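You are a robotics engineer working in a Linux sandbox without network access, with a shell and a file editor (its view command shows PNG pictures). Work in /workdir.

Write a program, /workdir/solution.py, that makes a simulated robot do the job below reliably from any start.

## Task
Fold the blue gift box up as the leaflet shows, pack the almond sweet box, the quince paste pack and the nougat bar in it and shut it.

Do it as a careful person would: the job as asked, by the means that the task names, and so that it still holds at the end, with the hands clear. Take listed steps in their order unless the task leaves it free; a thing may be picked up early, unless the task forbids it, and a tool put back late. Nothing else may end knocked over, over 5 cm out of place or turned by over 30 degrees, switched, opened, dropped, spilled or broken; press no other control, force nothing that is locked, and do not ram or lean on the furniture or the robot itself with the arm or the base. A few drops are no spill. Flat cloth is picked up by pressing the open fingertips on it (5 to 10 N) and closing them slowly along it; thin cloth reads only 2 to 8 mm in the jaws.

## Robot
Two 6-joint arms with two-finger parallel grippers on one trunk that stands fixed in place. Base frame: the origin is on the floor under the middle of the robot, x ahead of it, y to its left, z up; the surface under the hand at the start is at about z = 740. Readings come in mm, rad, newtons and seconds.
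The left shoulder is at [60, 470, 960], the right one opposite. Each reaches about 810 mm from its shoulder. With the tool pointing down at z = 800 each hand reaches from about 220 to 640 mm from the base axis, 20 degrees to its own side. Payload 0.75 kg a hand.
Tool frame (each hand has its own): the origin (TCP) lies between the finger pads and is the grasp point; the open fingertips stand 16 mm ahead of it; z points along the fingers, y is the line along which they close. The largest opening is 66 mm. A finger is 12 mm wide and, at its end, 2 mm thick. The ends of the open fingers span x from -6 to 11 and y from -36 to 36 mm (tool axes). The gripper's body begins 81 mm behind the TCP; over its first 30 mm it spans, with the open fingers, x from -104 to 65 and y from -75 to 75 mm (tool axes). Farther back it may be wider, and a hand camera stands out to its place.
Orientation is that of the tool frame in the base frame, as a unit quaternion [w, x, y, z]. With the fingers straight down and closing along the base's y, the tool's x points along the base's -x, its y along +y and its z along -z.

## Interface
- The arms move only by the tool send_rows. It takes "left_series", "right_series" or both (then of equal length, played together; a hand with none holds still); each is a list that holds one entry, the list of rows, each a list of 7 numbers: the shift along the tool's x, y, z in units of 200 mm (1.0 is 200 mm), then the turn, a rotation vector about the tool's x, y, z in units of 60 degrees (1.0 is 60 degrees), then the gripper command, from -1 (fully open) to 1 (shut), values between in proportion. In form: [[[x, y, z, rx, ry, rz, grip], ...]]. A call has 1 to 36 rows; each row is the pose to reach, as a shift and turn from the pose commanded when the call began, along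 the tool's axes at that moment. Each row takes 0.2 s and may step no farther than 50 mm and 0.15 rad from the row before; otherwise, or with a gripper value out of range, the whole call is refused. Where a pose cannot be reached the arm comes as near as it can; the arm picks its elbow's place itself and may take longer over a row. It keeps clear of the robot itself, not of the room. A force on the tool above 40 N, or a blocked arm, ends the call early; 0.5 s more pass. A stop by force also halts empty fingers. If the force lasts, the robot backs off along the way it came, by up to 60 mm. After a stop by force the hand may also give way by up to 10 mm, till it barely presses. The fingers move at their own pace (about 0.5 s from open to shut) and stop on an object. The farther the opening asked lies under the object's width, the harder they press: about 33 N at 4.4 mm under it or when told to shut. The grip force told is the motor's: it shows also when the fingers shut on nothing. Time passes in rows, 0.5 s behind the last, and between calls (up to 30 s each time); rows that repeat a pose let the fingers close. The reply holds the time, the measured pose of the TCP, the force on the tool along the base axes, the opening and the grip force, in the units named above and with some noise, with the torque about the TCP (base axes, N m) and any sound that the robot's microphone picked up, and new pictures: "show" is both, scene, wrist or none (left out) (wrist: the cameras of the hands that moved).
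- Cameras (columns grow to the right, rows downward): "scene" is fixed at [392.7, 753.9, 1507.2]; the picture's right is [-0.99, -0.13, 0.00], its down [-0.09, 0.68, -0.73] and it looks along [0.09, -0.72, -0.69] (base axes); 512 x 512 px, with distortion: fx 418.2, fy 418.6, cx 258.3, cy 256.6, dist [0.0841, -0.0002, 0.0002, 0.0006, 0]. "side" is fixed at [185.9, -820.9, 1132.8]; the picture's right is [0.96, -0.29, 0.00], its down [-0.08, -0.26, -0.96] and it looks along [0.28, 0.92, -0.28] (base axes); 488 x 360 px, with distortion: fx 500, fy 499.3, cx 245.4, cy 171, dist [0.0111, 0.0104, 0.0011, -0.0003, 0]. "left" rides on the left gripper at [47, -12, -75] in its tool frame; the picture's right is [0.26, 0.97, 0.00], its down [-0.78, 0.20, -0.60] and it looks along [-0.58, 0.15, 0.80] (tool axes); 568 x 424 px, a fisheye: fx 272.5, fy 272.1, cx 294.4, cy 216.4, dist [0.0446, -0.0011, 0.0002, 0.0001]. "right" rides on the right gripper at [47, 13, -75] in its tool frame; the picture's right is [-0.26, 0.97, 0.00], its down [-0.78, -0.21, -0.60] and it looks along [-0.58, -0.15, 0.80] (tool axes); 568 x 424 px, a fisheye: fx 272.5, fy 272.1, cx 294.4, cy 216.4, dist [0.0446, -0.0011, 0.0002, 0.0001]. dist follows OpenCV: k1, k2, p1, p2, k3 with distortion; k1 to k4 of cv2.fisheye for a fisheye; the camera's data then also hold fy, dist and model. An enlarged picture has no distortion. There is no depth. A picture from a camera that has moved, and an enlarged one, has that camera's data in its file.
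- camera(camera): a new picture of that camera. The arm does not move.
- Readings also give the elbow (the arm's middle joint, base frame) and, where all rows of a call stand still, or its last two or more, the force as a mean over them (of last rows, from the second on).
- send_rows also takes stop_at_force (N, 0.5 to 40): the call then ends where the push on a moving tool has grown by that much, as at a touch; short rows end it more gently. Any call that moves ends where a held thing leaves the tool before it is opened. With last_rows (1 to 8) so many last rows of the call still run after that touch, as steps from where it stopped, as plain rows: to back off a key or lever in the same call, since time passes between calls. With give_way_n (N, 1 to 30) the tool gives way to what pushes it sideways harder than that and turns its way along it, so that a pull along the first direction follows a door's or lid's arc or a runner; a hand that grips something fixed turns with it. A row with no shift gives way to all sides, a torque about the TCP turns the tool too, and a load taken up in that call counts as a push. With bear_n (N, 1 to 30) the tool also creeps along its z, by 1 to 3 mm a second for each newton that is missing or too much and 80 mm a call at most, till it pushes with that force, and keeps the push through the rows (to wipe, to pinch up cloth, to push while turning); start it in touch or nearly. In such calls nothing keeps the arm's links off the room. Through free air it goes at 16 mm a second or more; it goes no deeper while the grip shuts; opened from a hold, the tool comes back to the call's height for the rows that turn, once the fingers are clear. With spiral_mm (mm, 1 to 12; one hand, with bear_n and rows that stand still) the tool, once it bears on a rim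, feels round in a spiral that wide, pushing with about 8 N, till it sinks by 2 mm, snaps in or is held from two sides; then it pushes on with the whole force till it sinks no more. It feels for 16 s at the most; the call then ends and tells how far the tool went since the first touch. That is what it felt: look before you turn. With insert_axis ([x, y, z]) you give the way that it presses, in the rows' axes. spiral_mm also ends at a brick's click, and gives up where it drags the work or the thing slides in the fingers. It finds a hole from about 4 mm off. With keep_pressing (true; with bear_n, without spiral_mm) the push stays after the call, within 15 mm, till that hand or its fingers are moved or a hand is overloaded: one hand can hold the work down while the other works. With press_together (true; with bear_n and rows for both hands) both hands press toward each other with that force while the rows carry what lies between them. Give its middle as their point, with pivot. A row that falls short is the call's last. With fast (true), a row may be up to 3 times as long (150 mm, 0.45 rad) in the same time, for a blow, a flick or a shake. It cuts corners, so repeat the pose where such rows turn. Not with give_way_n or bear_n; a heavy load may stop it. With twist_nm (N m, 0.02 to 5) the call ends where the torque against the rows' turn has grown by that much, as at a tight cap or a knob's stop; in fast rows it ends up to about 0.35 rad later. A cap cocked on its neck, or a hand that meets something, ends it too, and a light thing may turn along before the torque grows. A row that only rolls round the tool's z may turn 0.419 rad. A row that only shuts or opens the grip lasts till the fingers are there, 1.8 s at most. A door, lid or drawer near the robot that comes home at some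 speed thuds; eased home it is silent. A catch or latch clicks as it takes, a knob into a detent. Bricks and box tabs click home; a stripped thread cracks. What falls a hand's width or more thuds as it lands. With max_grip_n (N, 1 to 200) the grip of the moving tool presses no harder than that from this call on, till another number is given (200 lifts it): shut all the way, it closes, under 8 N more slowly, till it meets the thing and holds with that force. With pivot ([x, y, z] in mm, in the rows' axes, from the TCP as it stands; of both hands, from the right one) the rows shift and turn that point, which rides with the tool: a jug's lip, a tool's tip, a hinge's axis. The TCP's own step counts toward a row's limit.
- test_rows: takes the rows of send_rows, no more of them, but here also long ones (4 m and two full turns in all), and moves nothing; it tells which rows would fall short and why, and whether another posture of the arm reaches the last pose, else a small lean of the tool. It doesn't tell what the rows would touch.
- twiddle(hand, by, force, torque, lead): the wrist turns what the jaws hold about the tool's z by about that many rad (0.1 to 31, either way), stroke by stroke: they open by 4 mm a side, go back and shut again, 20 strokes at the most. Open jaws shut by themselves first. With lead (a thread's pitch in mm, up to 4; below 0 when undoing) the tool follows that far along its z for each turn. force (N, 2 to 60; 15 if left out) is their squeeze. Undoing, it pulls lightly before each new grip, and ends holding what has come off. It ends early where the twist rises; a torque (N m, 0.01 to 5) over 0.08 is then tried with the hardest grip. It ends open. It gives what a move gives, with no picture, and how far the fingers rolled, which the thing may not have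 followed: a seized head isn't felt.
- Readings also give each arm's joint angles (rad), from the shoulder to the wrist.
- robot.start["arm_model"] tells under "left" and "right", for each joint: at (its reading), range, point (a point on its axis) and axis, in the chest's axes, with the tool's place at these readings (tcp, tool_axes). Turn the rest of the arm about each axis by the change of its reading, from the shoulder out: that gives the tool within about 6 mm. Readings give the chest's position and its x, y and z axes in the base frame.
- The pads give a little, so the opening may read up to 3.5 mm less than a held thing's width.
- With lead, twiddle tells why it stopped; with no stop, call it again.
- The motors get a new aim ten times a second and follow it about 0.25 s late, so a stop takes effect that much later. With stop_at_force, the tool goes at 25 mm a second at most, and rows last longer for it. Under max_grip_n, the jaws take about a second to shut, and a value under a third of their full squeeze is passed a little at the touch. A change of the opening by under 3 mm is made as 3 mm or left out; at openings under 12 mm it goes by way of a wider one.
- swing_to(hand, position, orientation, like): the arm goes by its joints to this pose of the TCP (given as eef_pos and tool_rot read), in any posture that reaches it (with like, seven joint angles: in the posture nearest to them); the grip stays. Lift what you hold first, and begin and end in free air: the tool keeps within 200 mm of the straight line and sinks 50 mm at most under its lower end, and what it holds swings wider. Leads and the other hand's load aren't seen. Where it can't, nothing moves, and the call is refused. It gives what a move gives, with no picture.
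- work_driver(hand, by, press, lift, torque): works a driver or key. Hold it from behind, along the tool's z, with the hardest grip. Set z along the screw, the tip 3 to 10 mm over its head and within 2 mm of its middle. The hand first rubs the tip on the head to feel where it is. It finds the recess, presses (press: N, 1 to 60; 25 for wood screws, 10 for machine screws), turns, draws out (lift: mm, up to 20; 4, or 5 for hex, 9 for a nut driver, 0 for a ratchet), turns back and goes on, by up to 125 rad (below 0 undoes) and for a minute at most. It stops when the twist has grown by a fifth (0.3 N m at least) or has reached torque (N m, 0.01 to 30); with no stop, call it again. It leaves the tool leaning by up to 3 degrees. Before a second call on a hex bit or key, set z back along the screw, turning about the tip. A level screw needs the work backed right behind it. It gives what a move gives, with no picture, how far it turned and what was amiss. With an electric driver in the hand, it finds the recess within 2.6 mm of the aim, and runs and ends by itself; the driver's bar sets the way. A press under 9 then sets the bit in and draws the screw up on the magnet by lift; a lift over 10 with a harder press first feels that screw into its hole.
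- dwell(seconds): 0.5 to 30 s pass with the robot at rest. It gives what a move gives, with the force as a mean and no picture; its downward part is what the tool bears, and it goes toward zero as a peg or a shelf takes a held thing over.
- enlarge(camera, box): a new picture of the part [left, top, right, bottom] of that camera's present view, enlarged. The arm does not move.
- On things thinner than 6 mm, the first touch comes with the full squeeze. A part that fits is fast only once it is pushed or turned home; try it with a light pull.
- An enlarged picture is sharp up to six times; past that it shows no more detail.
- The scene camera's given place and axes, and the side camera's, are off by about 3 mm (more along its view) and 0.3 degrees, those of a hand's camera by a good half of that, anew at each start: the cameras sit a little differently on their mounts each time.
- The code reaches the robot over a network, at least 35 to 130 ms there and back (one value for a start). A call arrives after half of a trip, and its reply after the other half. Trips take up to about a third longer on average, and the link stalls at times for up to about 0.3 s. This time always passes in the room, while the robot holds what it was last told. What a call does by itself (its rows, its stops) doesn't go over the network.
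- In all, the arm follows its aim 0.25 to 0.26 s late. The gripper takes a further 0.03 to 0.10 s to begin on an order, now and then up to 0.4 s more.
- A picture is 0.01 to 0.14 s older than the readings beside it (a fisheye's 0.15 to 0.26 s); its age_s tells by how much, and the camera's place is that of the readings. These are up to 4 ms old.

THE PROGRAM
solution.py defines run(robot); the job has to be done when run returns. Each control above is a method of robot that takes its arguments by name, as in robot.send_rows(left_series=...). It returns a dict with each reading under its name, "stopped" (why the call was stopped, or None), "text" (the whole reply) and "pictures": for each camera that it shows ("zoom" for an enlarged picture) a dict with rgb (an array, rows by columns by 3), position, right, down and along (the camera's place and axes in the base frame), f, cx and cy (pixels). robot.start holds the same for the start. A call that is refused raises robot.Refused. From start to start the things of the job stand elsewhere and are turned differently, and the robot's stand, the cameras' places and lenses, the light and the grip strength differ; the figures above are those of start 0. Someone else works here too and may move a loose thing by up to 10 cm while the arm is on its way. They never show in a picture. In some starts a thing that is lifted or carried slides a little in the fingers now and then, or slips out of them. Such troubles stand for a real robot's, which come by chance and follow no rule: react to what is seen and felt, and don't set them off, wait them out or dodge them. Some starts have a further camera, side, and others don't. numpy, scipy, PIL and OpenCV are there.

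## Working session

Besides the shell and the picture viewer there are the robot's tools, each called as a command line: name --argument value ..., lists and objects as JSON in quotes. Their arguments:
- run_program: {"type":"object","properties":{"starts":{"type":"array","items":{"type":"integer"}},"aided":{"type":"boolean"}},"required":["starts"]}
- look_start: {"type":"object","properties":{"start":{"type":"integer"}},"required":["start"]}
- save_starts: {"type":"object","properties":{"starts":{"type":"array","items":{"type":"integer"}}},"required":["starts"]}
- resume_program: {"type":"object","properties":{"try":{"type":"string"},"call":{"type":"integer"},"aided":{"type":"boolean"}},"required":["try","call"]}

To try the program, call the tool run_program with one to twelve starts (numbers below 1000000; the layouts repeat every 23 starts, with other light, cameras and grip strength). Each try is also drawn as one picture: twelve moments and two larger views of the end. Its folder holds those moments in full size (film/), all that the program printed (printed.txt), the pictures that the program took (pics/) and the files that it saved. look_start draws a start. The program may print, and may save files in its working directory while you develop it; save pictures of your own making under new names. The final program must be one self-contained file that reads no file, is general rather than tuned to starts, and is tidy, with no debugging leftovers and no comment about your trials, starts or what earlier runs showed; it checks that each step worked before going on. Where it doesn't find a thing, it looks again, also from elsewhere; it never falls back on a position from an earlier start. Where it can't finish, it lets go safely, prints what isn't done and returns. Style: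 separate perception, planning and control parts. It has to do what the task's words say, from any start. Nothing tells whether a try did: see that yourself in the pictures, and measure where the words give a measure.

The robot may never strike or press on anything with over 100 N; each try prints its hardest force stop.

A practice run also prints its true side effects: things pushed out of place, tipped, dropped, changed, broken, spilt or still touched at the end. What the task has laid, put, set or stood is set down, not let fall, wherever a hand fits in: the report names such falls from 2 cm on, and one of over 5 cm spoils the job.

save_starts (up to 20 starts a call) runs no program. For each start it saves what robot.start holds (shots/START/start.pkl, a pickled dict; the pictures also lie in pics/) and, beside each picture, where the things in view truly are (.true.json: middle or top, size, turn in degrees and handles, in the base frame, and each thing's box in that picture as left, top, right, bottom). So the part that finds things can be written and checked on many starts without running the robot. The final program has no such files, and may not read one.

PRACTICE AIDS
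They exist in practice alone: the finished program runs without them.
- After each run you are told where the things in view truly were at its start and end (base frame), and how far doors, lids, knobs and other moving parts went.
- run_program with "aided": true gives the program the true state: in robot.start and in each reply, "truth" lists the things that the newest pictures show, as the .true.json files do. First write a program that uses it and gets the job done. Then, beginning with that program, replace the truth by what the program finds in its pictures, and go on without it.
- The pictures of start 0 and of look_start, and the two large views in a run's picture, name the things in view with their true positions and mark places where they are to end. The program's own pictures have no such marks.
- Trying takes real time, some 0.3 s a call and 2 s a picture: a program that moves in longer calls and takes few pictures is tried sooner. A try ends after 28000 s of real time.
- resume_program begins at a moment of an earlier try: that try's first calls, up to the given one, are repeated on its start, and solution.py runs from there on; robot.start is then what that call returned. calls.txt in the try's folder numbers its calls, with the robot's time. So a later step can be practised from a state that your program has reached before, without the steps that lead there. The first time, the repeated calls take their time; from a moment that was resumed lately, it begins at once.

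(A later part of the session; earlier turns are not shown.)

```bash
cd /workdir; cat src/work.py; cat src/dev.py
```

```text
# ---------------------------------------------------------------- control: moves that all steps share
HOLD_FORCE = 26.0


class Hands:
    """Both arms, and what is known of the box."""

    def __init__(self, robot):
        self.link = Link(robot)
        self.left, self.right = Arm(self.link, "left"), Arm(self.link, "right")
        self.left.other, self.right.other = self.right, self.left
        self.box = on_table(350, 150, 0)
        self.angles = dict.fromkeys(PANELS, 0.0)  # of the creases, as expected after the last move
        self.seen = dict(self.angles)  # and as at the last look
        self.locked = set()  # panels that can no longer move
        self.stations = stations_for(self.box)
        self.contents = {}  # the places, in the box frame, of the items that are packed or on their way
        self.pictures = []  # of the last look
        self.holder = None  # the arm that holds the box
        self.false_alarm = False

    def packed_bodies(self):
        return [apply(self.box @ place, item_corners(name, 3)) for name, place in self.contents.items()]

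    def view(self, arm, hidden=()):
        return BoxView(arm.look(), [*arm.other.bodies(), *self.packed_bodies(), *hidden])

    def look(self):
        """Measures where the box is and how far its panels are folded."""
        held = self.holder is not None
        if self.holder is self.left:
            self.let_go()
        before = {name: angle for name, angle in self.seen.items() if abs(angle - self.angles[name]) > 10}
        free = [name for name in PANELS if name in before or abs(self.angles[name]) > 5 and name not in self.locked]
        views, agreement = [], 0
        for goal in box_views(self.left.chain, self.right.goal, self.box, self.angles):
            self.fly(self.left, goal, gap=FULL_GAP)
            views.append(self.view(self.left))
            if len(views) > 1:
                box, angles, agreement = track_box(views, self.box, self.angles, free, before, held)
                if agreement > 0.9:
                    break
        if agreement < 0.7:
            raise Trouble("the box cannot be made out")
        self.false_alarm &= apart(box, self.box) < 8
        self.box, self.angles, self.seen = box, angles, dict(angles)
        self.pictures = [view.picture for view in views]

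    def glance(self, arm, hidden=()):
        """Makes sure, just before a touch, that a box which no hand holds is still where it was."""
        if self.holder is None and not self.false_alarm:
            agreement, area = self.view(arm, hidden).agreement(self.box, self.angles)
            if area > 3000 and agreement < 0.8:
                self.false_alarm = True
                raise Mishap("the box seems to have been moved")
        self.false_alarm = False

    def fly(self, arm, goal, then=(), **options):
        """Takes a hand to a pose in free air, over the box and the board."""
        obstacles = np.vstack([box_points(self.box, self.angles), box_points(self.box, self.seen), BOARD_SIDE])
        arm.move([*arched(arm.route(goal), obstacles), goal, *then], **options)

    def approach(self, arm, before, pose, gap):
        """Takes a hand to a pose at the box, by way of one before it."""
        self.fly(arm, before, gap=gap)
        self.glance(arm)
        arm.move(pose)

    def park(self, arm):
        if np.linalg.norm((arm.goal - parked(arm.name))[:3, 3]) > 20:
            self.fly(arm, parked(arm.name), gap=FULL_GAP)

    def take(self, arm, hold, gap=30, from_above=False):
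        """Grips a panel; hold is the hand's pose in the box frame."""
        pose = self.box @ hold
        self.approach(arm, raised(pose, 50) if from_above else drawn_back(pose, 45), pose, gap)
        arm.settle()
        arm.jaws(0, rows=4)
        if not 1 < arm.gap < 13:
            raise Mishap("the jaws have not shut on the card")

    def release(self, arm, by):
        arm.jaws(30)
        arm.move(drawn_back(arm.goal, by))

    def lift_off(self, arm, by=90):
        arm.move([arm.goal, raised(arm.goal, 12), drawn_back(raised(arm.goal, 12), by)])

    def hold_down(self, arm, spot):
        """Presses the floor to the table with shut fingers, so that the box cannot slide."""
        if self.holder is not arm:
            self.make_room(arm)
            pose = self.box @ spot
            self.approach(arm, drawn_back(pose, 110), raised(pose, 6), 0)
            arm.bear(pose, HOLD_FORCE)
            self.holder = arm

    def hold_front(self, arm, v=-22, force=8):
        """Grips the front wall and presses it down."""
        if self.holder is not arm:
            self.make_room(arm)
            self.take(arm, front_grip(arm.name, v), from_above=True)
            arm.move(arm.goal, push=-force * EZ)
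            self.holder = arm

    def make_room(self, arm):
        self.let_go()
        self.park(arm.other)

    def let_go(self):
        """The hand that holds the box leaves it."""
        arm, self.holder = self.holder, None
        if arm is None:
            return
        if arm.height < 15:
            self.lift_off(arm)
        else:
            arm.move(arm.goal)
            arm.jaws(30)
            arm.move([raised(arm.goal, 40), frame(pos=60 * EZ - 10 * self.box[:3, 0]) @ arm.goal])
        if arm is self.right:
            self.park(arm)

    def withdraw(self):
        """After a mishap: a hand that was at work opens and backs away."""
        for arm in (self.left, self.right):
            if arm is not self.holder:
                arm.forget_aim()
                arm.jaws(np.clip(arm.gap + 12, 30, FULL_GAP), max_grip_n=200)
                for back, up in ((25, 5), (40, 25)) if arm.height < 200 else ():
                    try:
                        arm.move(raised(drawn_back(arm.goal, back), up), step=12)
                    except Mishap:
                        arm.jaws(FULL_GAP)
        if self.holder is not self.right:
            self.park(self.right)

    def recover(self):
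        for _ in range(3):
            try:
                self.withdraw()
                return self.look()
            except Mishap as mishap:
                print(f"Backing away: {mishap}")
        raise Trouble("the hands cannot get clear")

    def clear_hands(self):
        self.let_go()
        for arm in (self.left, self.right):
            self.park(arm)

    def give_up(self):
        """Lets go of everything, as far as that can be done."""
        for step in (self.withdraw, self.clear_hands):
            try:
                step()
            except (Mishap, Trouble) as trouble:
                print(f"Letting go: {trouble}")

    def drag(self, places):
        """Slides the flat blank under the fingertips of both hands."""
        way, ways, pushes = [self.box] + spaced(self.box, places, 12, 0.08), {}, {}
        spots = drag_spots((self.left.chain, self.right.chain), way, self.angles)
        for arm, spot in zip((self.left, self.right), spots):
            track = np.array([apply(place, spot) for place in way])
            start, *ways[arm] = (dragging(arm.chain, point) for point in track)
            self.approach(arm, raised(start, 60), raised(start, 6), 0)
            push = arm.bear(start, 17)
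            headings = [step / max(np.linalg.norm(step), 2) for step in np.diff(track, axis=0)]
            # Leaning fingers that are pushed ahead press harder by themselves.
            pushes[arm] = [5.5 * heading - push * np.clip(1 - 1.6 * heading @ pose[:3, 2], 0.5, 1) * EZ
                           for heading, pose in zip(headings, ways[arm])]
            self.holder = self.left
        self.holder = None
        try:
            move_together(ways, pushes)
        finally:
            self.box = place_from(spots, [apply(arm.pose, TIP * EZ) for arm in ways])
        move_together({arm: [raised(arm.goal, up) for up in (0, 0, 5, 12, 30)] for arm in ways},
                      {arm: [share * arm.push[2] * EZ for share in (1, 0.3, 0, 0, 0)] for arm in ways})
        self.park(self.right)

    def slide(self, arm, hold, places):
        """Grips a wall from above, and leads the box over the table."""
        self.take(arm, hold, gap=34, from_above=True)
        try:
            arm.move([place @ hold for place in spaced(self.box, places, 25, 0.1)], stay=1, carrying=True)
        finally:
            self.box = levelled(arm.pose @ inv(hold))
        self.holder = arm
        self.let_go()

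    def bring(self, station, near):
        """Brings the box to a station, unless it is so near there, by whatever can be held of it so far."""
        flat, covered = self.angles["front"] < 45, self.contents and self.angles["lid"] > -8
        for tolerance in (near, 10, 12, 16, 20):
            places = way_to(self.stations[station], self.box)
            if covered or apart(self.box, places[-1]) < tolerance * (1.6 if flat else 1):
                return
            if "left outer" in self.locked:
                self.make_room(self.right)
                self.slide(self.right, front_grip("right", 25), places)
            else:
                self.make_room(self.left)
                if "right outer" in self.locked:
                    self.slide(self.left, side_grip(), places)
                elif flat:
                    self.drag(places)
                else:
                    self.slide(self.left, gripping("front", self.angles, (-97, 35), (1, 0)), places)
            self.look()
        raise Trouble("the box cannot be brought to where the hands reach it")


# ================================================================ DEV
import pickle, base64, time, traceback
np.set_printoptions(precision=1, suppress=True, linewidth=200)
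import builtins, os
def print(*a,**k):
    if os.getcwd()=='/tmp/dry' or os.getcwd()=='/workdir': return builtins.print(*a,**k)
    with open('log.txt','a') as f: builtins.print(*a,**k,file=f)
def note(*a): print(*[round(float(x),1) if isinstance(x,(float,np.floating)) else x for x in a])
class Proxy:
    def __init__(s, r, n=0): s.r=r; s.n=n; s.start=r.start; s.Refused=r.Refused; s.last=r.start; s.trace=False; s.job=None
    def __getattr__(s, k):
        f=getattr(s.r,k)
        def g(**kw):
            s.n+=1; out=f(**kw)
            if 'truth' in out: s.last=out
            for l in out['text'].split('\n'):
                if any(w in l.lower() for w in('sound','click','heard','thud','short','buckl')): print('   !',s.n,l[:90])
            if out.get('stopped') and 'left the tool' not in out['stopped']: print('   stop',s.n,out['stopped'][11:75])
            return out
        return g
def short(n): return ''.join(w[0] for w in n.split()).upper() if ' ' in n else n
TN={'front wall':'front','back wall':'back','wall top':'rim','outer wall':'outer','inner wall':'inner','lid wing':'wing','tuck flap':'tuck'}
def truth_angles(j):
    o={}
    for t in j.robot.last.get('truth',[]):
        if 'now' in t:
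            n=t['name'].replace('blue gift box ','')
            for a,b in TN.items(): n=n.replace(a,b)
            o[n]=t['now']
    return o
def truth_box(j):
    T={t['name']:t for t in j.robot.last.get('truth',[])}; t=T.get('blue gift box')
    if t is None: return None,0
    ax=[(np.degrees(np.arctan2(T[k]['axis'][1],T[k]['axis'][0]))+d) for k,d in(('blue gift box front wall',-90),('blue gift box back wall',90),('blue gift box left outer wall',0)) if k in T]
    y=t['yaw']+90; y=y+np.mean([wrap(a-y) for a in ax]) if ax else y
    return on_table(t['centre'][0],t['centre'][1],y),t['tilt']
def sync(j):
    B,_=truth_box(j); j.box=j.G@B; j.angles.update({k:v for k,v in truth_angles(j).items() if k in PANELS})
TITEMS={}
def true_item(j,name):
    name=name.split()[0]
    for t in j.robot.last.get('truth',[]):
        if t['name'].startswith(name): TITEMS[name]=t
    t=TITEMS.get(name) or {'almond':dict(centre=[588,-241,761],size=[80,45,18],yaw=-126),'quince':dict(centre=[520,-186,761],size=[70,40,18],yaw=-135),'nougat':dict(centre=[457,-137,762],size=[95,30,20],yaw=-125)}[name]
    return j.G@frame(pos=[0,0,t['centre'][2]-t['size'][2]/2-740])@on_table(*t['centre'][:2],t['yaw']),t['size']
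def items(j):
    B=truth_box(j)[0]
    if B is not None: print('   items',[(t['name'][0],*apply(inv(B),t['centre']).round().tolist(),round(wrap(2*(t['yaw']-yaw_of(B)))/2),t['tilt']) for t in j.robot.last.get('truth',[]) if t['name'][:6] in('almond','quince','nougat')])
SEEN={}
def say(j,arm,tag='',across=0):
    B,tilt=truth_box(j); A=truth_angles(j); d=inv(j.box)@getattr(j,'G',np.eye(4))@B if B is not None else np.eye(4)
    print(f'#{j.robot.n}',tag,arm.name[0],apply(inv(j.box)@arm.pose,[0,across*arm.side*arm.gap/2,TIP]),'F',(j.box[:3,:3].T@arm.force).round(0).astype(int),'g%.0f/%.1f'%(arm.gap,j.readings[arm.name+'_grasp_force']),
          'dB',np.r_[d[:2,3],yaw_of(d)].round(0).astype(int),'t%.0f'%tilt if tilt else '',' '.join(f'{short(k)}={v:.0f}' for k,v in sorted(A.items()) if abs(v-SEEN.get(k,0))>1.5))
    SEEN.update({k:v for k,v in A.items() if abs(v-SEEN.get(k,0))>1.5})
def save(j,name):
    st={k:v for k,v in j.__dict__.items() if k not in('link','left','right','holder','pictures')}; st['holder']=j.holder and j.holder.name
    arms={a.name:{k:v for k,v in a.__dict__.items() if k not in('link','readings','chain','other')} for a in(j.left,j.right)}
    R=j.link.robot; start={k:R.start[k] for k in('arm_model','chest position')}; start['pictures']={h:{**R.start['pictures'][h],'rgb':np.zeros((424,568,0))} for h in HANDS}
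    st['clicks']=j.link.clicks
    pickle.dump((R.n,st,arms,start,{k:v for k,v in j.link.readings.items() if k not in('pictures','truth','text')}),open(f'state_{name}.pkl','wb'))
def shot(j,cam='side',c=(0,0,50),r=170):
    d=j.cams.get(cam) or j.cams['scene']; cam=cam if cam in j.cams else 'scene'; p=Picture(d); x,y=p.project(apply(j.box,c)); k=p.focal[0]*r/np.linalg.norm(apply(j.box,c)-p.pose[:3,3]); w,h=p.size
    j.robot.enlarge(camera=cam,box=[int(max(0,x-k)),int(max(0,y-k*h/w)),int(min(w,x+k)),int(min(h,y+k*h/w))])
import sys
_move=Arm.move; TRACE=set(); TSEEN={}
def move(self,goals,*a,**k):
    try: return _move(self,goals,*a,**k)
    finally:
        f=sys._getframe(1)
        while f.f_code.co_name in('through','lead_lid','straddle','bear','approach','lift_off'): f=f.f_back
        if f.f_code.co_name not in('fly','settle','press_again') and os.getcwd()!='/tmp/dry':
            j=JOB; B,tilt=truth_box(j); A=truth_angles(j); d=inv(j.box)@j.G@B if B is not None else np.eye(4); ch={k:v for k,v in A.items() if abs(v-TSEEN.get(k,0))>1.5}; TSEEN.update(ch)
            with open('trace.txt','a') as o: builtins.print(f'#{j.robot.n} {f.f_code.co_name}:{f.f_lineno-f.f_code.co_firstlineno}',self.name[0],apply(inv(j.box)@self.pose,[TIP_MIDDLE,0,TIP]).round(0).astype(int),'e',(j.box[:3,:3].T@(self.pose-self.goal)[:3,3]).round(0).astype(int),'F',(j.box[:3,:3].T@self.force).round(0).astype(int),'g%.0f/%.1f'%(self.gap,self.squeeze),'dB',np.r_[d[:2,3],yaw_of(d)].round(0).astype(int),'t%.0f'%tilt if tilt else '',' '.join(f'{short(k)}={v:.0f}' for k,v in sorted(ch.items())),file=o)
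Arm.move=move
def trace(*n): pass
def packed_pic(p): return {**p.__dict__,'rgb':cv2.imencode('.png',p.rgb)[1].tobytes()}
def true_items(j): return {t['name']:(j.G@frame(pos=[0,0,t['centre'][2]-t['size'][2]/2-740])@on_table(*t['centre'][:2],t['yaw']),t['tilt']) for t in j.robot.last.get('truth',[]) if t['name'] in ITEMS}
def record(j,kind,pics,**more):
    B,tilt=truth_box(j); pickle.dump(dict(pics=[packed_pic(p) for p in pics],box=None if B is None else j.G@B,known=truth_angles(j),items=true_items(j),**more),open(f'{kind}_{j.robot.n:04d}.pkl','wb'))
Hands.robot=property(lambda s:s.link.robot); Hands.readings=property(lambda s:s.link.readings); Hands.G=np.eye(4)
_track=track_box; LAST={}
def track_box(views,box,angles,free,before,held):
    out=_track(views,box,angles,free,before,held); LAST.update(views=views,args=(box,dict(angles),free,before,held),out=(out[0],dict(out[1]),out[2])); return out
_view=Hands.view
def view(j,arm,hidden=()):
    v=_view(j,arm,hidden); v.hidden=[*arm.other.bodies(),*[apply(j.box@p,item_corners(n,3)) for n,p in j.contents.items()],*hidden]; LAST['view']=v; TRUE.update(truth_angles(j)); return v
Hands.view=view; TRUE={}; FALLBACK=False
_look=Hands.look
def look(j):
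    t=time.process_time(); TRUE.clear(); LAST.pop('out',None)
    try: _look(j)
    except Trouble:
        if not(FALLBACK and TRUE): raise
    B,tilt=truth_box(j); b,a,s=LAST['out']; free=LAST['args'][2]; txt=''
    if B is not None:
        if not hasattr(j,'gauged'): j.G=b@inv(B); j.gauged=True; txt='G %s'%np.r_[(b-B)[:2,3],yaw_of(j.G)]
        e=inv(j.G@B)@b; txt+=' e(%.0f %.0f %.0f)'%(*e[:2,3],yaw_of(e)); A={k:v for k,v in TRUE.items() if k in PANELS}
        def err(k):
            if k.endswith('inner'): r=k[:-5]+'rim'; return a[k]+a[r]-A[k]-A.get(r,a[r])
            return 0 if k.endswith('rim') or k in j.locked else a[k]-A[k]
        txt+=' t%.0f'%tilt if tilt else ''
        txt+=' '+' '.join(f'{short(k)}={v:.0f}'+(f'({err(k):+.0f})' if abs(err(k))>4 else '') for k,v in sorted(A.items()) if abs(v-SEEN.get(k,0))>4 or abs(err(k))>7); SEEN.update({k:v for k,v in A.items() if abs(v-SEEN.get(k,0))>4})
        if FALLBACK and(apart(j.G@B,b)>7 or max(abs(err(k)) for k in A)>18 or s<.7):
            txt+=' SYNC'; j.box=j.G@B; j.angles.update(A); j.seen=dict(j.angles)
    else: txt=' '.join(f'{short(k)}={a[k]:.0f}' for k in LAST['args'][3])
    record(j,'look',[v.picture for v in LAST['views']],hidden=[v.hidden for v in LAST['views']],args=LAST['args'],out=LAST['out'],true=dict(TRUE)); save(j,'%04d'%j.robot.n)
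    print(f'#{j.robot.n} {b[0,3]:.0f},{b[1,3]:.0f},{yaw_of(b):.0f} {s:.2f}'+('x%d'%len(LAST['views']) if len(LAST['views'])>2 else ''),txt)
Hands.look=look
_glance=Hands.glance
def glance(j,arm,hidden=()):
    LAST.pop('view',None)
    try: _glance(j,arm,hidden)
    finally:
        if 'view' in LAST:
            v=LAST['view']; s,area=v.agreement(j.box,j.angles); record(j,'glance',[v.picture],hidden=[v.hidden],args=(j.box,dict(j.angles)))
            if s<.88: print('   glance %.2f %d'%(s,area))
Hands.glance=glance
def begin(robot):
    if STATE is None:
        j=Job(Proxy(robot)); j.cams={k:{**v,'rgb':np.zeros(v['rgb'].shape[:2]+(0,))} for k,v in robot.start['pictures'].items() if k in('scene','side')}; j.stage=0; return j
    n,st,arms,start,rd=pickle.loads(base64.b64decode(STATE)); p=Proxy(robot,n); p.start={**rd,**robot.start,**start}
    j=Job(p); j.link.clicks=st.pop('clicks'); j.__dict__.update(st); j.holder=j.holder and getattr(j,j.holder)
    for h in arms: getattr(j,h).__dict__.update(arms[h])
    SEEN.update(j.angles)
    return j
def stages(j,upto=99):
    for i,(what,stage) in enumerate(j.stages()):
        if j.stage<=i<upto: j.stage=i; stage(); j.stage=i+1; print('==',i,'t=%.0f'%j.readings['time_s'])
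def run(robot):
    global JOB
    j=JOB=begin(robot)
    try: experiment(j)
    except Trouble as e: print('TROUBLE',e)
    except Exception: print('TROUBLE exception',traceback.format_exc()[-70:].replace('\n',' ')); print(traceback.format_exc()[-900:])
    if os.path.exists('log.txt'): builtins.print('stage',j.stage,[l[:80] for l in open('log.txt').read().splitlines() if l.startswith(('TROUBLE','Trace','Trying'))][-2:])
```

```bash
cd /workdir; cat src/plan.py
```

```text
# ---------------------------------------------------------------- planning
# Hand poses are worked out in the box frame for the left hand, and mirrored for the right.
MIRROR = np.diag([1.0, -1.0, 1.0, 1.0])


def for_hand(hand, pose):
    return pose if hand == "left" else MIRROR @ pose @ MIRROR


def tool_at(tip, z, y, across=0.0):
    """The pose with the fingers' ends at tip, or the point that far along the tool's y from them."""
    axes = aim(z, y)
    return frame(axes, np.asarray(tip, float) - axes @ [0, across, TIP])


def touching(spot, z, y):
    """The pose of shut fingers whose lowest corner is at spot."""
    axes = aim(z, y)
    corner = [TIP_MIDDLE - 6 * np.clip(5 * axes[2, 0], -1, 1), -1.5 * np.clip(5 * axes[2, 1], -1, 1), TIP]
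    return frame(axes, np.asarray(spot, float) - axes @ corner)


def leaning(out, back=0.0):
    """The way the fingers point when the hand leans outwards, and towards the lid."""
    return unit([-np.tan(np.radians(back)), -np.tan(np.radians(out)), -1])


def rolled(out, back, roll):
    """Tool axes for a leaning hand; roll 0 closes across the box, its camera on the near side."""
    return aim(leaning(out, back), [-sd(roll), cd(roll), 0])


def viewing(axes, target, distance):
    """The pose with these tool axes from which the camera sees target clear of the fingers."""
    return frame(axes, np.asarray(target, float) - axes @ (distance * unit([-0.36, 0.1, 0.93]) + [47, -12, -75]))


def parked(hand):
    return for_hand(hand, frame(rolled(0, 0, 0), [300, 400, 1040]))


# (lean outwards, lean away from the robot, roll, distance) of the views that calibrate a hand.
SURVEY = {"left": [(0, 0, 0, 300), (35, 0, 0, 210), (30, 20, -50, 220), (0, -25, -90, 210),
                   (0, -20, 20, 220), (40, 0, 90, 230), (10, -10, 110, 200)],
          "right": [(30, 0, 0, 260), (45, 0, 10, 210), (40, 10, -50, 230), (15, -20, -90, 210),
                    (30, -25, 20, 220), (45, 0, 90, 230), (30, -15, 95, 210)]}


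def survey_view(hand, index, box):
    y = np.clip(box[1, 3] + 20, 140, 220) if hand == "left" else -np.clip(box[1, 3] - 80, 20, 110)
    *axes, distance = SURVEY[hand][index]
    return for_hand(hand, viewing(rolled(*axes), [380, y, TABLE_Z], distance))


def box_views(chain, other, box, angles):
    """Poses from which the left hand sees the whole box, clear of the other hand at its pose."""
    points = box_points(box, angles)
    middle = (points.min(0) + points.max(0)) / 2
    distance = 150 + 0.72 * np.linalg.norm(points - middle, axis=1).max()
    for out, back, roll in ((0, 0, 0), (38, 0, 0), (5, 10, -75), (25, -15, 60)):
        options = [viewing(rolled(out + more, back + away, roll), middle, distance)
                   for away in (0, 10, 20, -12) for more in (0, 10, 20)]
        yield max(options, key=lambda pose: min(ease(chain, pose), room(pose, other) / 4, 10))


def stations_for(blank):
    """Where the box has to stand for each part of the work, as (x, y, yaw), after the places on the way there.

    Edges are pried up against the table. That is sure to reach as far to the left as the blank did,
    and to be free as far to the right.
    """
    left = box_points(blank, {})[:, 1].max()
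    flaps, ends = np.clip(left - 170, 155, 255), np.clip(left - 215, 108, 166)
    return {"flaps": [(340, flaps, np.interp(flaps, [155, 205], [-15, 0]))],
            "ends": [(345, flaps, 30), (380, ends, 90)],
            "back": [(385, 105, 90)],
            "right": [(368, 218, 158)],
            "left": [(410, 225, 150), (425, 215, 90), (410, 190, 30), (400, 135, -14)],
            "packing": [(335, 110, 50)],
            "lid": [(340, 104, -12)]}


# Points over the part of the table where the board with the sweets stands.
BOARD_SIDE = np.array([(x, y, TABLE_Z + 35) for x in range(280, 640, 30) for y in range(-400, 30, 30)])


def way_to(station, box):
    *via, goal = station
    yaw = wrap(yaw_of(box) - 70) + 70
    return [on_table(*place) for place in via if (yaw - place[2]) * (place[2] - goal[2]) > 0] + [on_table(*goal)]


def crease(name, angles, along):
    """A frame on a panel's crease: x the way the unfolded panel lies, z its parent's inner side."""
    parent, point, axis, _ = PANELS[name]
    return fold(angles)[parent] @ frame(np.column_stack([np.cross(EZ, axis), -axis, EZ]), point + along * np.abs(axis))


# For the panels that are pried up: the place along the crease, the panel's length, and which finger is outside.
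PRYING = {"left inner": (0, 62, 1), "right inner": (0, 62, -1), "front": (30, 62.8, -1), "tuck": (0, 56.4, 1)}


def prying(name, wide, angle, gap):
    """Jaws that were opened so wide across a panel, tilted about the inner finger's end."""
    along, length, flip = PRYING[name]
    foot = np.array([length + 4.5 - wide, 0, CARD / 2])
    upright = tool_at(foot, -EZ, flip * EX, -flip * gap / 2) @ frame(pos=[-TIP_MIDDLE, 0, 0])
    return crease(name, {}, along) @ turn(-EY, angle, foot) @ upright


def lifting(radius, angle, lean, gap=FULL_GAP, flip=1):
    """In a crease frame: the outer finger's end under the panel, which stands at that angle."""
    tip = radius * np.array([cd(angle), 0, sd(angle)]) + CARD / 2 * np.array([sd(angle), 0, -cd(angle)])
    pose = tool_at(tip, [-sd(lean), 0, -cd(lean)], flip * np.array([cd(lean), 0, -sd(lean)]), flip * gap / 2)
    return pose @ frame(pos=[6 * np.clip(5 * pose[2, 0], -1, 1) - TIP_MIDDLE, 0, 0])


def raised(pose, by):
    return frame(pos=by * EZ) @ pose


def drawn_back(pose, by):
    return pose @ frame(pos=-by * EZ)


def pressing(spot, lean, towards, roll):
    """Shut fingers on spot, the hand leaning towards one azimuth and its camera at another."""
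    z = -np.array([sd(lean) * cd(towards), sd(lean) * sd(towards), cd(lean)])
    return touching(spot, z, np.cross(z, [cd(roll), sd(roll), 0]))


def dragging(chain, spot):
    """Shut fingers on a spot of the table, leaning towards their shoulder the more the farther it is."""
    x, y, _ = chain.points[0] - spot
    azimuth = np.degrees(np.arctan2(y, x))
    return pressing(spot, np.interp(np.hypot(x, y), [330, 480, 730], [0, 8, 46]), azimuth, azimuth)


def drag_spots(chains, way, angles):
    """Where the left and the right fingertips stand on the flat blank to slide it along a way."""
    def merit(spots):
        poses = [[dragging(chain, spot) for chain, spot in zip(chains, apply(place, spots))]
                 for place in way[::4] + way[-1:]]
        return min(min(*map(ease, chains, pair), room(*pair) / 4) for pair in poses)

    rights = [(-46, -73), (-5, -110), (35, -135)] + ([(0, -185)] if angles["right inner"] < 5 else [])
    return max((np.array([(*left, CARD), (*right, CARD)]) for left in ((112, 74), (170, 90)) for right in rights),
               key=merit)


def place_from(spots, points):
    """The blank's place when two spots of it are at these points."""
    (x0, y0, _), (x1, y1, _) = spots[0] - spots[1], points[0] - points[1]
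    turned = turn(EZ, np.degrees(np.arctan2(y1, x1) - np.arctan2(y0, x0)))
    return levelled(frame(pos=np.mean(points, 0) - apply(turned, spots.mean(0))) @ turned)


def gripping(name, angles, spot, along, flip=1):
    """The jaws on both faces of a panel: their ends at spot of the blank, pointing along it."""
    pose = tool_at([*spot, CARD / 2], [*along, 0], flip * EZ) @ frame(pos=[-TIP_MIDDLE, 0, 0])
    return fold(angles)[name] @ pose


def lid_grip(back, slope, depth=90):
    return gripping("lid", {"back": back, "lid": slope - back}, (120 + depth, 0), (-1, 0), -1)


def under_tuck(tuck, depth, gap):
    """Open jaws, the lower finger so far under the tuck flap of the slightly lifted lid."""
    grip = gripping("tuck", {"back": 12, "lid": 13, "tuck": tuck}, (286.4 - depth, 0), (-1, 0), -1)
    return grip @ frame(pos=[0, 1.5 - gap / 2, 0])


def sweep(*keys, step=7):
    """Values from the first tuple through the others, none changing by more than step."""
    keys = np.array(keys, float).reshape(len(keys), -1)
    parts = [np.linspace(a, b, int(np.abs(b - a).max() / step) + 2)[1:] for a, b in zip(keys, keys[1:])]
    return np.squeeze(np.vstack(parts), axis=1) if keys.shape[1] == 1 else np.vstack(parts)


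# Balls (x, y, z, radius in the tool frame) that cover a hand with its jaws at any opening.
HAND_BALLS = np.array([(2, y, 6, 14) for y in (-30, -10, 10, 30)] + [(0, y, -40, 34) for y in (-34, 0, 34)]
                      + [(0, y, -84, 28) for y in (-58, -20, 20, 58)] + [(46, 0, -84, 28), (-98, 0, -112, 40)]
                      + [(0, 0, z, 40) for z in (-130, -170, -210)], float)


def room(pose, other):
    """The distance between two hands."""
    a, b, radii = apply(pose, HAND_BALLS[:, :3]), apply(other, HAND_BALLS[:, :3]), HAND_BALLS[:, 3]
    return (np.linalg.norm(a[:, None] - b, axis=2) - radii[:, None] - radii).min()


def box_points(box, angles):
    """Points along the edges of all panels."""
    folded = fold(angles)
    return np.vstack([apply(box @ folded[name], [[*p, 0] for p, _ in edge_points(outline, 16)])
                      for name, (_, _, _, outline) in PANELS.items()])


def headroom(pose, obstacles, margin=18):
    """The least height of the TCP, over that place and with those axes, at which the hand is clear."""
    balls, radii = apply(pose, HAND_BALLS[:, :3]), HAND_BALLS[:, 3:] + margin
    spare = radii ** 2 - ((balls[:, None, :2] - obstacles[:, :2]) ** 2).sum(2)
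    tops = np.where(spare > 0, obstacles[:, 2] + np.sqrt(np.abs(spare)), TABLE_Z + radii)
    return pose[2, 3] + (tops - balls[:, 2:]).max()


def arched(way, obstacles):
    """The way, raised where it has to be, so that it rises once and comes down once."""
    need = np.array([max(pose[2, 3], headroom(pose, obstacles)) for pose in way])
    need = np.maximum(need, np.maximum(np.r_[need[1:], 0], np.r_[0, need[:-1]]) - 15)
    heights = np.minimum(np.maximum.accumulate(need), np.maximum.accumulate(need[::-1])[::-1])
    return [raised(pose, height - pose[2, 3]) for pose, height in zip(way, heights)]


def at_side(side, pose):
    """In the box frame: a pose that is given in a side wall's crease frame."""
    return for_hand(side, crease("left outer", {}, -5) @ pose)


def astride(side, x, z, lean, gap):
    """Open jaws across a side wall, the outer finger's end at (x, z) of its crease frame.

    On the left side the wrist's range asks for the hand turned half round. It then has to lean
    away from the lid as it comes upright.
    """
    pose = tool_at([x, 0, z], [-sd(lean), 0, -cd(lean)], [-cd(lean), 0, sd(lean)], -gap / 2)
    if side == "left":
        tilt = np.interp(lean, [15, 50], [22, 0])
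        pose = frame(pos=-0.55 * tilt * EY) @ pose @ turn(EZ, 180) @ turn(EY, -tilt, TIP * EZ)
    return at_side(side, pose @ frame(pos=[-TIP_MIDDLE, 0, 0]))


def under_flap(side, outer, rim, inner, depth, lean, gap):
    """The outer finger's end under the inner wall, so far from its edge."""
    folded = fold({"left outer": outer, "left rim": rim, "left inner": inner})["left inner"]
    x, _, z = apply(inv(crease("left outer", {}, 0)) @ folded, [0, 220 - depth, 0])
    return astride(side, x, z, lean, gap)


# For each ear, keys of: its angle, the place of the touch (out from the crease, height on the wall),
# the hand's lean (outwards, towards the front), its roll and its opening. A high touch would tip
# the wall inwards until the ear jams on the card below. The back ears differ in the way the hand
# rolls to clear the lid, for the sake of the wrist's range.
BACK_EAR = [(-62, 60, 5, 50, -3, 0, 66), (-54, 50, 5, 51, -3, 0, 66), (-40, 46, 5, 51, -4, 0, 66), (0, 46, 5, 48, -8, 0, 66), (30, 44, 9, 41, -2, 0, 46)]
FRONT_EAR = [(-62, 50, 5, 45, 10, 0, 60), (-40, 45, 5, 45, 10, 0, 56), (0, 46, 5, 45, 10, 0, 40),
             (30, 44, 8, 42, 5, 0, 34), (60, 41, 16, 42, 2, 0, 28), (85, 40, 19, 42, 0, 0, 22),
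             (105, 40, 18, 45, -5, 0, 0), (150, 40, 18, 48, -12, 0, 0)]
EAR_PUSH = {"right front": FRONT_EAR, "left front": FRONT_EAR,
            "right back": BACK_EAR + [(60, 40, 17, 42, 5, 0, 30), (85, 39, 21, 42, 15, 0, 20),
                                      (105, 38, 20, 38, 26, 20, 0), (150, 39, 18, 30, 25, 90, 0)],
            "left back": BACK_EAR + [(60, 40, 17, 42, 5, -5, 30), (85, 39, 21, 43, 15, -25, 16),
                                     (105, 38, 20, 44, 21, -45, 0), (150, 39, 18, 44, 24, -55, 0)]}


def behind_ear(side, wall, wall_angle, angle):
    """The pose and opening with one fingertip low on the outer face of an ear at that angle."""
    name, end, keys = f"left {wall} ear", 1 if wall == "back" else -1, np.array(EAR_PUSH[f"{side} {wall}"])
    radius, height, out, forward, roll, gap = (np.interp(angle, keys[:, 0], column) for column in keys.T[1:])
    ear, z = fold({wall: wall_angle, name: angle})[name], leaning(out, -forward)
    axes = aim(z, np.cross(z, EY)) @ rot_of(np.radians(roll) * EZ)
    towards = ear[:3, 2] @ axes - np.interp(angle, [20, 70], [1, 0]) * axes[2]
    corner = [TIP_MIDDLE + np.clip(18 * towards[0], -6, 6), end * np.sign(axes[0, 1]) * gap / 2, TIP]
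    return for_hand(side, frame(axes, apply(ear, [end * (56.5 + height), 85 + radius, 0]) - axes @ corner)), gap


def butting(side, x, z, lean, roll=None):
    """Shut fingers with the middle of their flat ends at (x, z) of a side wall's crease frame,
    the ends lying across the crease."""
    roll = np.interp(lean, [20, 60], [-20, 0]) if roll is None else roll
    pose = tool_at([x, 0, z], [-sd(lean), 0, -cd(lean)], -EY) @ turn(EZ, roll)
    return at_side(side, pose @ frame(pos=[-TIP_MIDDLE, 0, 0]))


def front_grip(hand, v=-22):
    """The jaws on the front wall from above, the hand leaning to its own side."""
    return for_hand(hand, tool_at([-56.5, v, 43], leaning(33), -EX) @ frame(pos=[-TIP_MIDDLE, 0, 0]))


def side_grip():
    """The jaws on the finished right wall, from above."""
    return for_hand("right", tool_at([-5, 85, 30], -EZ, -EY) @ frame(pos=[-TIP_MIDDLE, 0, 0]))


def tuck_grip(lid, tuck):
    """The jaws on the left corner of the tuck flap."""
    inwards = -np.array([cd(55), sd(55)])
    return gripping("tuck", {"back": 89, "lid": lid, "tuck": tuck}, (262.4, 49) + 16 * inwards, inwards)


def wing_grip(hand, lid, angle, rise=46):
    folded = {"back": 89, "lid": lid, "left wing": angle}
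    return for_hand(hand, gripping("left wing", folded, (178, 100), (-sd(rise), -cd(rise)), -1))


def behind_wing(hand, lid, angle, radius, behind, gap, rise=26):
    """The front fingertip on the outer face of that hand's wing; the hand stands out to the side,
    so many degrees behind the lid's plane and risen along it."""
    folded = fold({"back": 89, "lid": lid, "left wing": angle})
    z = -folded["lid"][:3, :3] @ [sd(rise), cd(rise) * cd(behind), -cd(rise) * sd(behind)]
    y = -folded["lid"][:3, :3] @ [0, sd(behind), cd(behind)]
    pose = tool_at(apply(folded["left wing"], [186, 77.5 + radius, 0]), z, y, -gap / 2)
    return for_hand(hand, pose @ frame(pos=[-TIP_MIDDLE, 0, 0]))


def over_lid(spot, finger, lean, gap):
    """Open jaws over the lid's front edge, leaning to the front: the rear (1) or the front (-1)
    fingertip at spot."""
    pose = tool_at(spot, [sd(lean), 0, -cd(lean)], EX, finger * gap / 2)
    return pose @ turn(EY, np.interp(lean, [-8, 12], [-22, 0]), TIP * EZ) @ frame(pos=[-TIP_MIDDLE, 0, 0])


def on_tuck(lid, tuck, lean, gap):
    return over_lid(apply(fold({"back": 89, "lid": lid, "tuck": tuck})["tuck"], [266, -12, 0]), -1, lean, gap)


def on_lid(lid, lean, gap):
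    return over_lid(apply(fold({"back": 89, "lid": lid})["lid"], [194, -12, 0]), 1, lean, gap)


def backstop():
    """The side of the right hand's shut fingers against the top of the back wall."""
    return pressing([70, -20, 48], 62, -68, -50)


BOARD_HEIGHT = 12.0
# The parts of the table that are searched for an item, one after the other.
SEARCH = [(450, -210), (560, -210), (340, -210), (500, -30), (450, -380), (340, -40), (560, -350), (320, -340)]


def search_view(x, y):
    return for_hand("right", viewing(rolled(20 * (y > -100), 0, 0), [x, -y, TABLE_Z + 25], 280))


def item_grip(size):
    """The jaws on the long sides of an item, in its frame (under its middle, x along it)."""
    return tool_at([8, 0, size[2] - 11], [sd(24), 0, -cd(24)], EY) @ frame(pos=[-TIP_MIDDLE, 0, 0])


def ease(chain, pose):
    """How far an arm at this pose is from its limits, from a straight wrist and from its stand (degrees)."""
    q = chain.posture(pose)
    if not chain.reaches(pose, q):
        return -90
    limits = np.degrees(np.minimum(q - chain.range[:, 0], chain.range[:, 1] - q))
    stand = (apply(pose, HAND_BALLS[:, :3])[:, 0] - HAND_BALLS[:, 3]).min() - 170
    return min(*limits, np.degrees(q[4]) - 14, stand / 2)


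def picking(chain, place, size):
    """The hand's pose for an item: from one end or the other, tilted sideways as little as will do."""
    def merit(option):
        tilt, pose = option
        return min(*(ease(chain, at) for at in (pose, raised(pose, 60), drawn_back(pose, 65))), 7) - abs(tilt) / 4

    return max(((tilt, place @ turn(EZ, end) @ turn(EX, tilt, [0, 0, size[2] - 10]) @ item_grip(size))
                for end in (0, 180) for tilt in (0, 5, -5, 10, -10, 15, -15, 22, -22)), key=merit)[1]


def item_views(chain, place, size, obstacles):
    """Poses for a close look at an item. They differ in tilt, because a glossy label may glare."""
    first = inv(place) @ drawn_back(picking(chain, place, size), 65)
    tilts = [(EX, 0), (EX, 26), (EX, -26), (first[:3, 1], 24), (first[:3, 1], -20)]
    poses = [place @ turn(axis, angle, size[2] * EZ) @ first for axis, angle in tilts]
    return [pose for pose in poses if ease(chain, pose) > -5 and headroom(pose, obstacles, 0) < pose[2, 3]]


# Where each item lies across the box, and how far over what is under it it is released. The last
# goes between the others: fingers that went down with it would spread them under the lid's wings.
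PACKED = {"almond sweet box": (-39.5, 1.5), "quince paste pack": (42, 1.5), "nougat bar": (2.5, 12)}


def lies_in(box, place):
    return (np.abs(apply(inv(box), place[:3, 3])[:2]) < (56, 80)).all()


def setting_down(name, held, contents):
    """The hand's pose in the box frame for releasing an item that has the pose held in the tool frame.

    Near a side wall the item is tilted, so that the fingers clear the wall.
    """
    size, (v, height) = ITEMS[name].size, PACKED[name]
    tilt = np.sign(v) * np.interp(abs(v) + size[1] / 2, [46, 64], [0, 16])
    place = frame(pos=[1, v, 0]) @ turn(EX, tilt, [0, -np.sign(v) * size[1] / 2, 0])
    usual, level = place @ item_grip(size), place @ inv(held)
    pose = blend(usual, level, min(1, 0.17 / (1e-6 + np.linalg.norm(vec_of(usual[:3, :3].T @ level[:3, :3])))))
    corners = apply(pose @ held, item_corners(name))
    floor = max([CARD] + [apply(other, item_corners(key))[:, 2].max() for key, other in contents.items()
                          if key != name and abs(other[1, 3] - v) < (size[1] + ITEMS[key].size[1]) / 2 - 4])
    shift = apply(place, item_corners(name)).mean(0) - corners.mean(0)
    return frame(pos=[*shift[:2], floor + height - corners[:, 2].min()]) @ pose
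```

```bash
cd /workdir; cat src/arm.py
```

```text
# ---------------------------------------------------------------- control
JOINTS = [0, 1, 3, 4, 5, 6]
FULL_GAP = 66.0
TIP = 16.0
TIP_MIDDLE = 2.6
# How far friction keeps each joint from its aim (rad) when it moves up or down.
LAG_UP = np.array([-4.2, -6.7, -9.6, -2.5, 0.0, -5.5]) * 1e-3
LAG_DOWN = np.array([5.3, 17.0, 7.6, 3.5, 4.0, 6.0]) * 1e-3
STIFFNESS = np.array([80, 180, 180, 60, 80, 30]) * 1e3  # of the joints, N mm / rad


class Mishap(Exception):
    """A move that went wrong. The step may be tried again."""


class OutOfReach(Mishap):
    """A pose that the arm cannot take."""


class Trouble(Exception):
    """A step that cannot be completed."""


class Link:
    """The robot's controls, its latest readings, and the number of clicks that it has heard."""

    def __init__(self, robot):
        self.robot, self.readings, self.clicks = robot, dict(robot.start), 0

    def call(self, control, **arguments):
        try:
            reply = getattr(self.robot, control)(**arguments)
        except self.robot.Refused as refusal:
            raise Mishap(f"{control} was refused: {refusal}") from None
        self.readings.update(reply)
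        self.clicks += sum(line.count("click") for line in reply["text"].splitlines() if line.startswith("heard"))
        return reply

    def wait(self, seconds):
        self.call("dwell", seconds=seconds)


class Chain:
    """The kinematics of one arm."""

    def __init__(self, model, chest):
        self.at = np.array(model["at"])[JOINTS]
        self.range = np.array(model["range"])[JOINTS]
        self.points = np.array(model["point"])[JOINTS] + chest
        self.axes = np.array([unit(model["axis"][j]) for j in JOINTS])
        u, _, v = np.linalg.svd(np.array(model["tool_axes"]).T)
        self.home = frame(u @ v, np.array(model["tcp"]) + chest)

    def links(self, q):
        """The tool's pose, and each joint's point and axis."""
        rot, pos, points, axes = np.eye(3), np.zeros(3), [], []
        for p, a, d in zip(self.points, self.axes, q - self.at):
            points.append(rot @ p + pos)
            axes.append(rot @ a)
            rot = rot @ rot_of(a * d)
            pos = points[-1] - rot @ p
        return frame(rot, pos) @ self.home, np.array(points), np.array(axes)

    def pose(self, q):
        return self.links(q)[0]

    def solve(self, pose, q):
        """The joint angles near q that give the pose, or come nearest to it."""
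        q = np.array(q, float)
        for _ in range(40):
            now, points, axes = self.links(q)
            error = np.r_[pose[:3, 3] - now[:3, 3], 200 * vec_of(pose[:3, :3] @ now[:3, :3].T)]
            if np.abs(error).max() < 0.01:
                break
            jac = np.vstack([np.cross(axes, now[:3, 3] - points).T, 200 * axes.T])
            step = np.linalg.solve(jac.T @ jac + 4 * np.eye(6), jac.T @ error)
            q += step * min(1, 0.4 / np.abs(step).max())
            q[2] = max(q[2], 0.15)
        return q

    def posture(self, pose):
        """The joint angles for a pose, with the elbow up and the wrist not flipped."""
        q = self.solve(pose, self.at)
        if q[4] < 0:
            q = self.solve(pose, q * [1, 1, 1, 1, -1, 1] + [0, 0, 0, np.pi, 0, np.pi])
        return np.radians(wrap(np.degrees(q)))

    def reaches(self, pose, q):
        return (np.linalg.norm(self.pose(q)[:3, 3] - pose[:3, 3]) < 1
                and (q > self.range[:, 0] + 0.04).all() and (q < self.range[:, 1] - 0.04).all())


def spaced(start, goals, step, angle=0.11, least=1):
    """Poses from start through the goals, at most step (mm) and angle (rad) apart."""
    out = []
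    for goal in goals:
        length = np.linalg.norm(goal[:3, 3] - start[:3, 3])
        rotation = np.linalg.norm(vec_of(start[:3, :3].T @ goal[:3, :3]))
        n = max(1, least, int(np.ceil(max(length / step, rotation / angle))))
        out += [blend(start, goal, (i + 1) / n) for i in range(n)]
        start = goal
    return out


class Arm:
    """Moves one hand in true coordinates, allowing for joint offsets and friction."""

    def __init__(self, link, name):
        self.link, self.readings, self.name, self.side = link, link.readings, name, SIDE[name]
        self.chain = Chain(self.readings["arm_model"][name], np.array(self.readings["chest position"]))
        self.offset = np.zeros(6)
        self.mount = np.eye(4)
        self.camera = inv(self.read) @ Picture(self.readings["pictures"][name]).pose
        self.asked_gap = FULL_GAP
        self.other = None
        self.forget_aim()

    def forget_aim(self):
        self.sent, self.goal, self.push, self.lag = self.read, self.pose, np.zeros(3), np.zeros(6)

    def recalibrate(self, offset, mount):
        self.goal = self.chain.pose(self.chain.solve(self.goal, self.q + self.offset) - self.offset + offset)
        self.offset, self.mount = offset, mount

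    @property
    def read(self):
        w, x, y, z = self.readings[self.name + "_tool_rot"]
        return frame(Rotation.from_quat([x, y, z, w]).as_matrix(), self.readings[self.name + "_eef_pos"])

    @property
    def q(self):
        return self.chain.solve(self.read, np.array(self.readings[self.name + "_joint angles"])[JOINTS])

    @property
    def pose(self):
        return self.chain.pose(self.q + self.offset)

    @property
    def height(self):
        """Of the fingers' ends over the table."""
        return apply(self.goal, TIP * EZ)[2] - TABLE_Z

    @property
    def gap(self):
        return self.readings[self.name + "_finger_gap"]

    @property
    def squeeze(self):
        return self.readings[self.name + "_grasp_force"]

    @property
    def force(self):
        return np.array(self.readings[self.name + "_wrist_force"])

    def series(self, poses, gaps):
        """This hand's argument of send_rows."""
        steps = [inv(self.sent) @ pose for pose in poses]
        return {self.name + "_series": [[[*(d[:3, 3] / 200).tolist(), *(vec_of(d[:3, :3]) / (np.pi / 3)).tolist(),
                                          float(1 - 2 * gap / FULL_GAP)] for d, gap in zip(steps, gaps)]]}

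    def send(self, poses, gaps, **options):
        stopped = self.link.call("send_rows", **self.series(poses, gaps), **options)["stopped"]
        self.sent = self.read if stopped else poses[-1]
        if stopped:
            push, self.push = self.push, np.zeros(3)
            self.other.press_again(0.85 if self.other.overloaded(stopped) else 1)
            self.push = push
        return stopped

    def lead(self, poses, pushes):
        """What to command so that the hand comes to the given poses and pushes so hard there."""
        q, lag, out = self.q, self.lag, []
        for pose, push in zip(poses, pushes):
            new = self.chain.solve(pose, q + self.offset) - self.offset
            _, points, axes = self.chain.links(new)
            down = LAG_DOWN.copy()
            down[1] += 7.5e-5 * (np.linalg.norm((points[4] - points[1])[:2]) - 430)
            bend = np.cross(axes, apply(pose, TIP * EZ) - points) @ push / STIFFNESS
            lag = lag + np.clip(np.abs(new - q) / 0.004, 0, 1) * (np.where(new > q, LAG_UP, down) - lag)
            q = new
            out.append(self.chain.pose(q + bend - lag))
        return out, lag

    def move(self, goals, step=35, gap=None, push=None, free=True, stay=0, carrying=False, **options):
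        """Goes along straight lines through the goals. A stop on the way is a Mishap.

        gap is the opening of the jaws and push the force of the fingertips, each one in all or
        one for each goal; free says that the hand ends in free air, so that its readings tell
        what was last commanded.
        """
        goals = [goals] if isinstance(goals, np.ndarray) else list(goals)
        widths = np.broadcast_to(self.asked_gap if gap is None else gap, len(goals))
        forces = np.broadcast_to(0.0 if push is None else push, (len(goals), 3))
        poses, gaps, pushes = [], [], []
        for goal, width, force in zip(goals, widths, forces):
            start, before = (poses[-1], pushes[-1]) if poses else (self.goal, self.push)
            part = spaced(start, [goal], step, least=int(np.linalg.norm(force - before) / 3))
            poses += part
            gaps += [width] * len(part)
            pushes += list(np.linspace(before, force, len(part) + 1)[1:])
        for series in (poses, gaps, pushes):
            series += series[-1:] * stay
        stops = 0
        while poses:
            count = min(len(poses), 30)
            while True:
                led, lag = self.lead(poses[:count], pushes)
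                parts = [spaced(a, [b], 48, 0.145) for a, b in zip([self.sent] + led, led)]
                if sum(map(len, parts)) <= 36:
                    break
                count -= 3
            self.asked_gap = gaps[count - 1]
            stopped = self.send(sum(parts, []), [g for g, part in zip(gaps, parts) for _ in part], **options)
            if stopped:
                # Card that yields between the jaws is reported as a thing that has left them.
                stops += 1
                if carrying or stops > 8 or not ("left the tool" in stopped or self.other.overloaded(stopped)):
                    self.forget_aim()
                    raise Mishap(stopped)
                row = int(re.search(r"row (\d+)", stopped).group(1))
                count = int(np.searchsorted(np.cumsum([len(part) for part in parts]), row))
            else:
                self.goal, self.push, self.lag = poses[count - 1], pushes[count - 1], lag
                if free and push is None:
                    self.sent = blend(self.sent, self.chain.pose(self.q - lag), 0.7)
            poses, gaps, pushes = poses[count:], gaps[count:], pushes[count:]

    def overloaded(self, stopped):
        """Whether a stop is due to this hand's push."""
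        return self.push.any() and f"({self.name} hand): the force" in stopped

    def press_again(self, share):
        """A stop takes back the commands of both hands: this one takes up a share of its push again."""
        self.sent = self.read
        if self.push.any():
            push, self.push = share * self.push, np.zeros(3)
            self.move(self.goal, push=push)

    def bear(self, pose, force):
        """Sets the fingertips down at pose, and presses till force is read. Returns the push that this takes."""
        push = force / 3.5
        self.move([pose] * 2, push=[-2 * EZ, -push * EZ], step=3)
        push += np.clip(0.8 * (force - self.force[2]), -2, force / 2)
        self.move(pose, push=-push * EZ)
        return push

    def settle(self, within=1.5):
        for _ in range(2):
            if np.linalg.norm(self.pose[:3, 3] - self.goal[:3, 3]) > within:
                self.move(self.goal, stay=1)

    def route(self, goal):
        """Poses on the way to a goal in free air: the fingers on a straight line, the joints evenly."""
        first, last = self.q + self.offset, self.chain.posture(goal)
        if not self.chain.reaches(goal, last):
            raise OutOfReach(f"the {self.name} arm does not reach where it has to go")
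        start, way = self.goal, []
        n = 2 + int(max(np.abs(last - first).max() / 0.1, np.linalg.norm(goal[:3, 3] - start[:3, 3]) / 33))
        for s in np.linspace(0, 1, n):
            pose = self.chain.pose((1 - s) * first + s * last)
            pose[:3, 3] = (1 - s) * start[:3, 3] + s * goal[:3, 3]
            way.append(pose)
        return way

    def jaws(self, gap, rows=3, **options):
        self.asked_gap = gap
        self.send([self.sent] * rows, [gap] * rows, **options)

    def bodies(self):
        """The corners of convex bodies that cover the hand and the end of the forearm."""
        pose, points, _ = self.chain.links(self.q + self.offset)
        forearm = [cuboid(p - 45, p + 45) for p in (points[4], points[4] + 180 * unit(points[2] - points[4]))]
        parts = [finger_corners(self.gap + 4, side) for side in (1, -1)] + [
            cuboid((-30, -80, -100), (62, 80, -68)), cuboid((-130, -28, -140), (30, 28, -85)),
            cuboid((-42, -42, -240), (42, 42, -90))]
        return [apply(pose, part) for part in parts] + [np.vstack(forearm)]

    def look(self):
        """A picture from the hand's camera, with the camera's true pose."""
        self.link.wait(0.5)
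        picture = Picture(self.link.call("camera", camera=self.name)["pictures"][self.name])
        picture.hand, picture.q, picture.given = self.name, self.q, picture.pose
        picture.tool, picture.gap = self.pose, self.gap
        picture.pose = self.camera_pose(picture.q, picture.given, self.offset, self.mount)
        return picture

    def camera_pose(self, q, given, offset, mount):
        return self.chain.pose(q + offset) @ inv(self.chain.pose(q)) @ given @ mount


def move_together(ways, pushes):
    """Moves the arms in step. Both map each arm to a list; the poses lie close together."""
    link, count = next(iter(ways)).link, len(next(iter(ways.values())))
    for part in (slice(first, first + 30) for first in range(0, count, 30)):
        series, led = {}, {}
        for arm, way in ways.items():
            led[arm], arm.lag = arm.lead(way[part], pushes[arm][part])
        lead_in = max(len(spaced(arm.sent, led[arm][:1], 45, 0.14)) for arm in ways)
        for arm, way in ways.items():
            rows = spaced(arm.sent, led[arm][:1], 45, 0.14, lead_in) + led[arm][1:]
            series.update(arm.series(rows, [arm.asked_gap] * len(rows)))
            arm.sent, arm.goal, arm.push = rows[-1], way[part][-1], pushes[arm][part][-1]
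        stopped = link.call("send_rows", **series)["stopped"]
        if stopped:
            for arm in ways:
                arm.forget_aim()
            raise Mishap(stopped)
```

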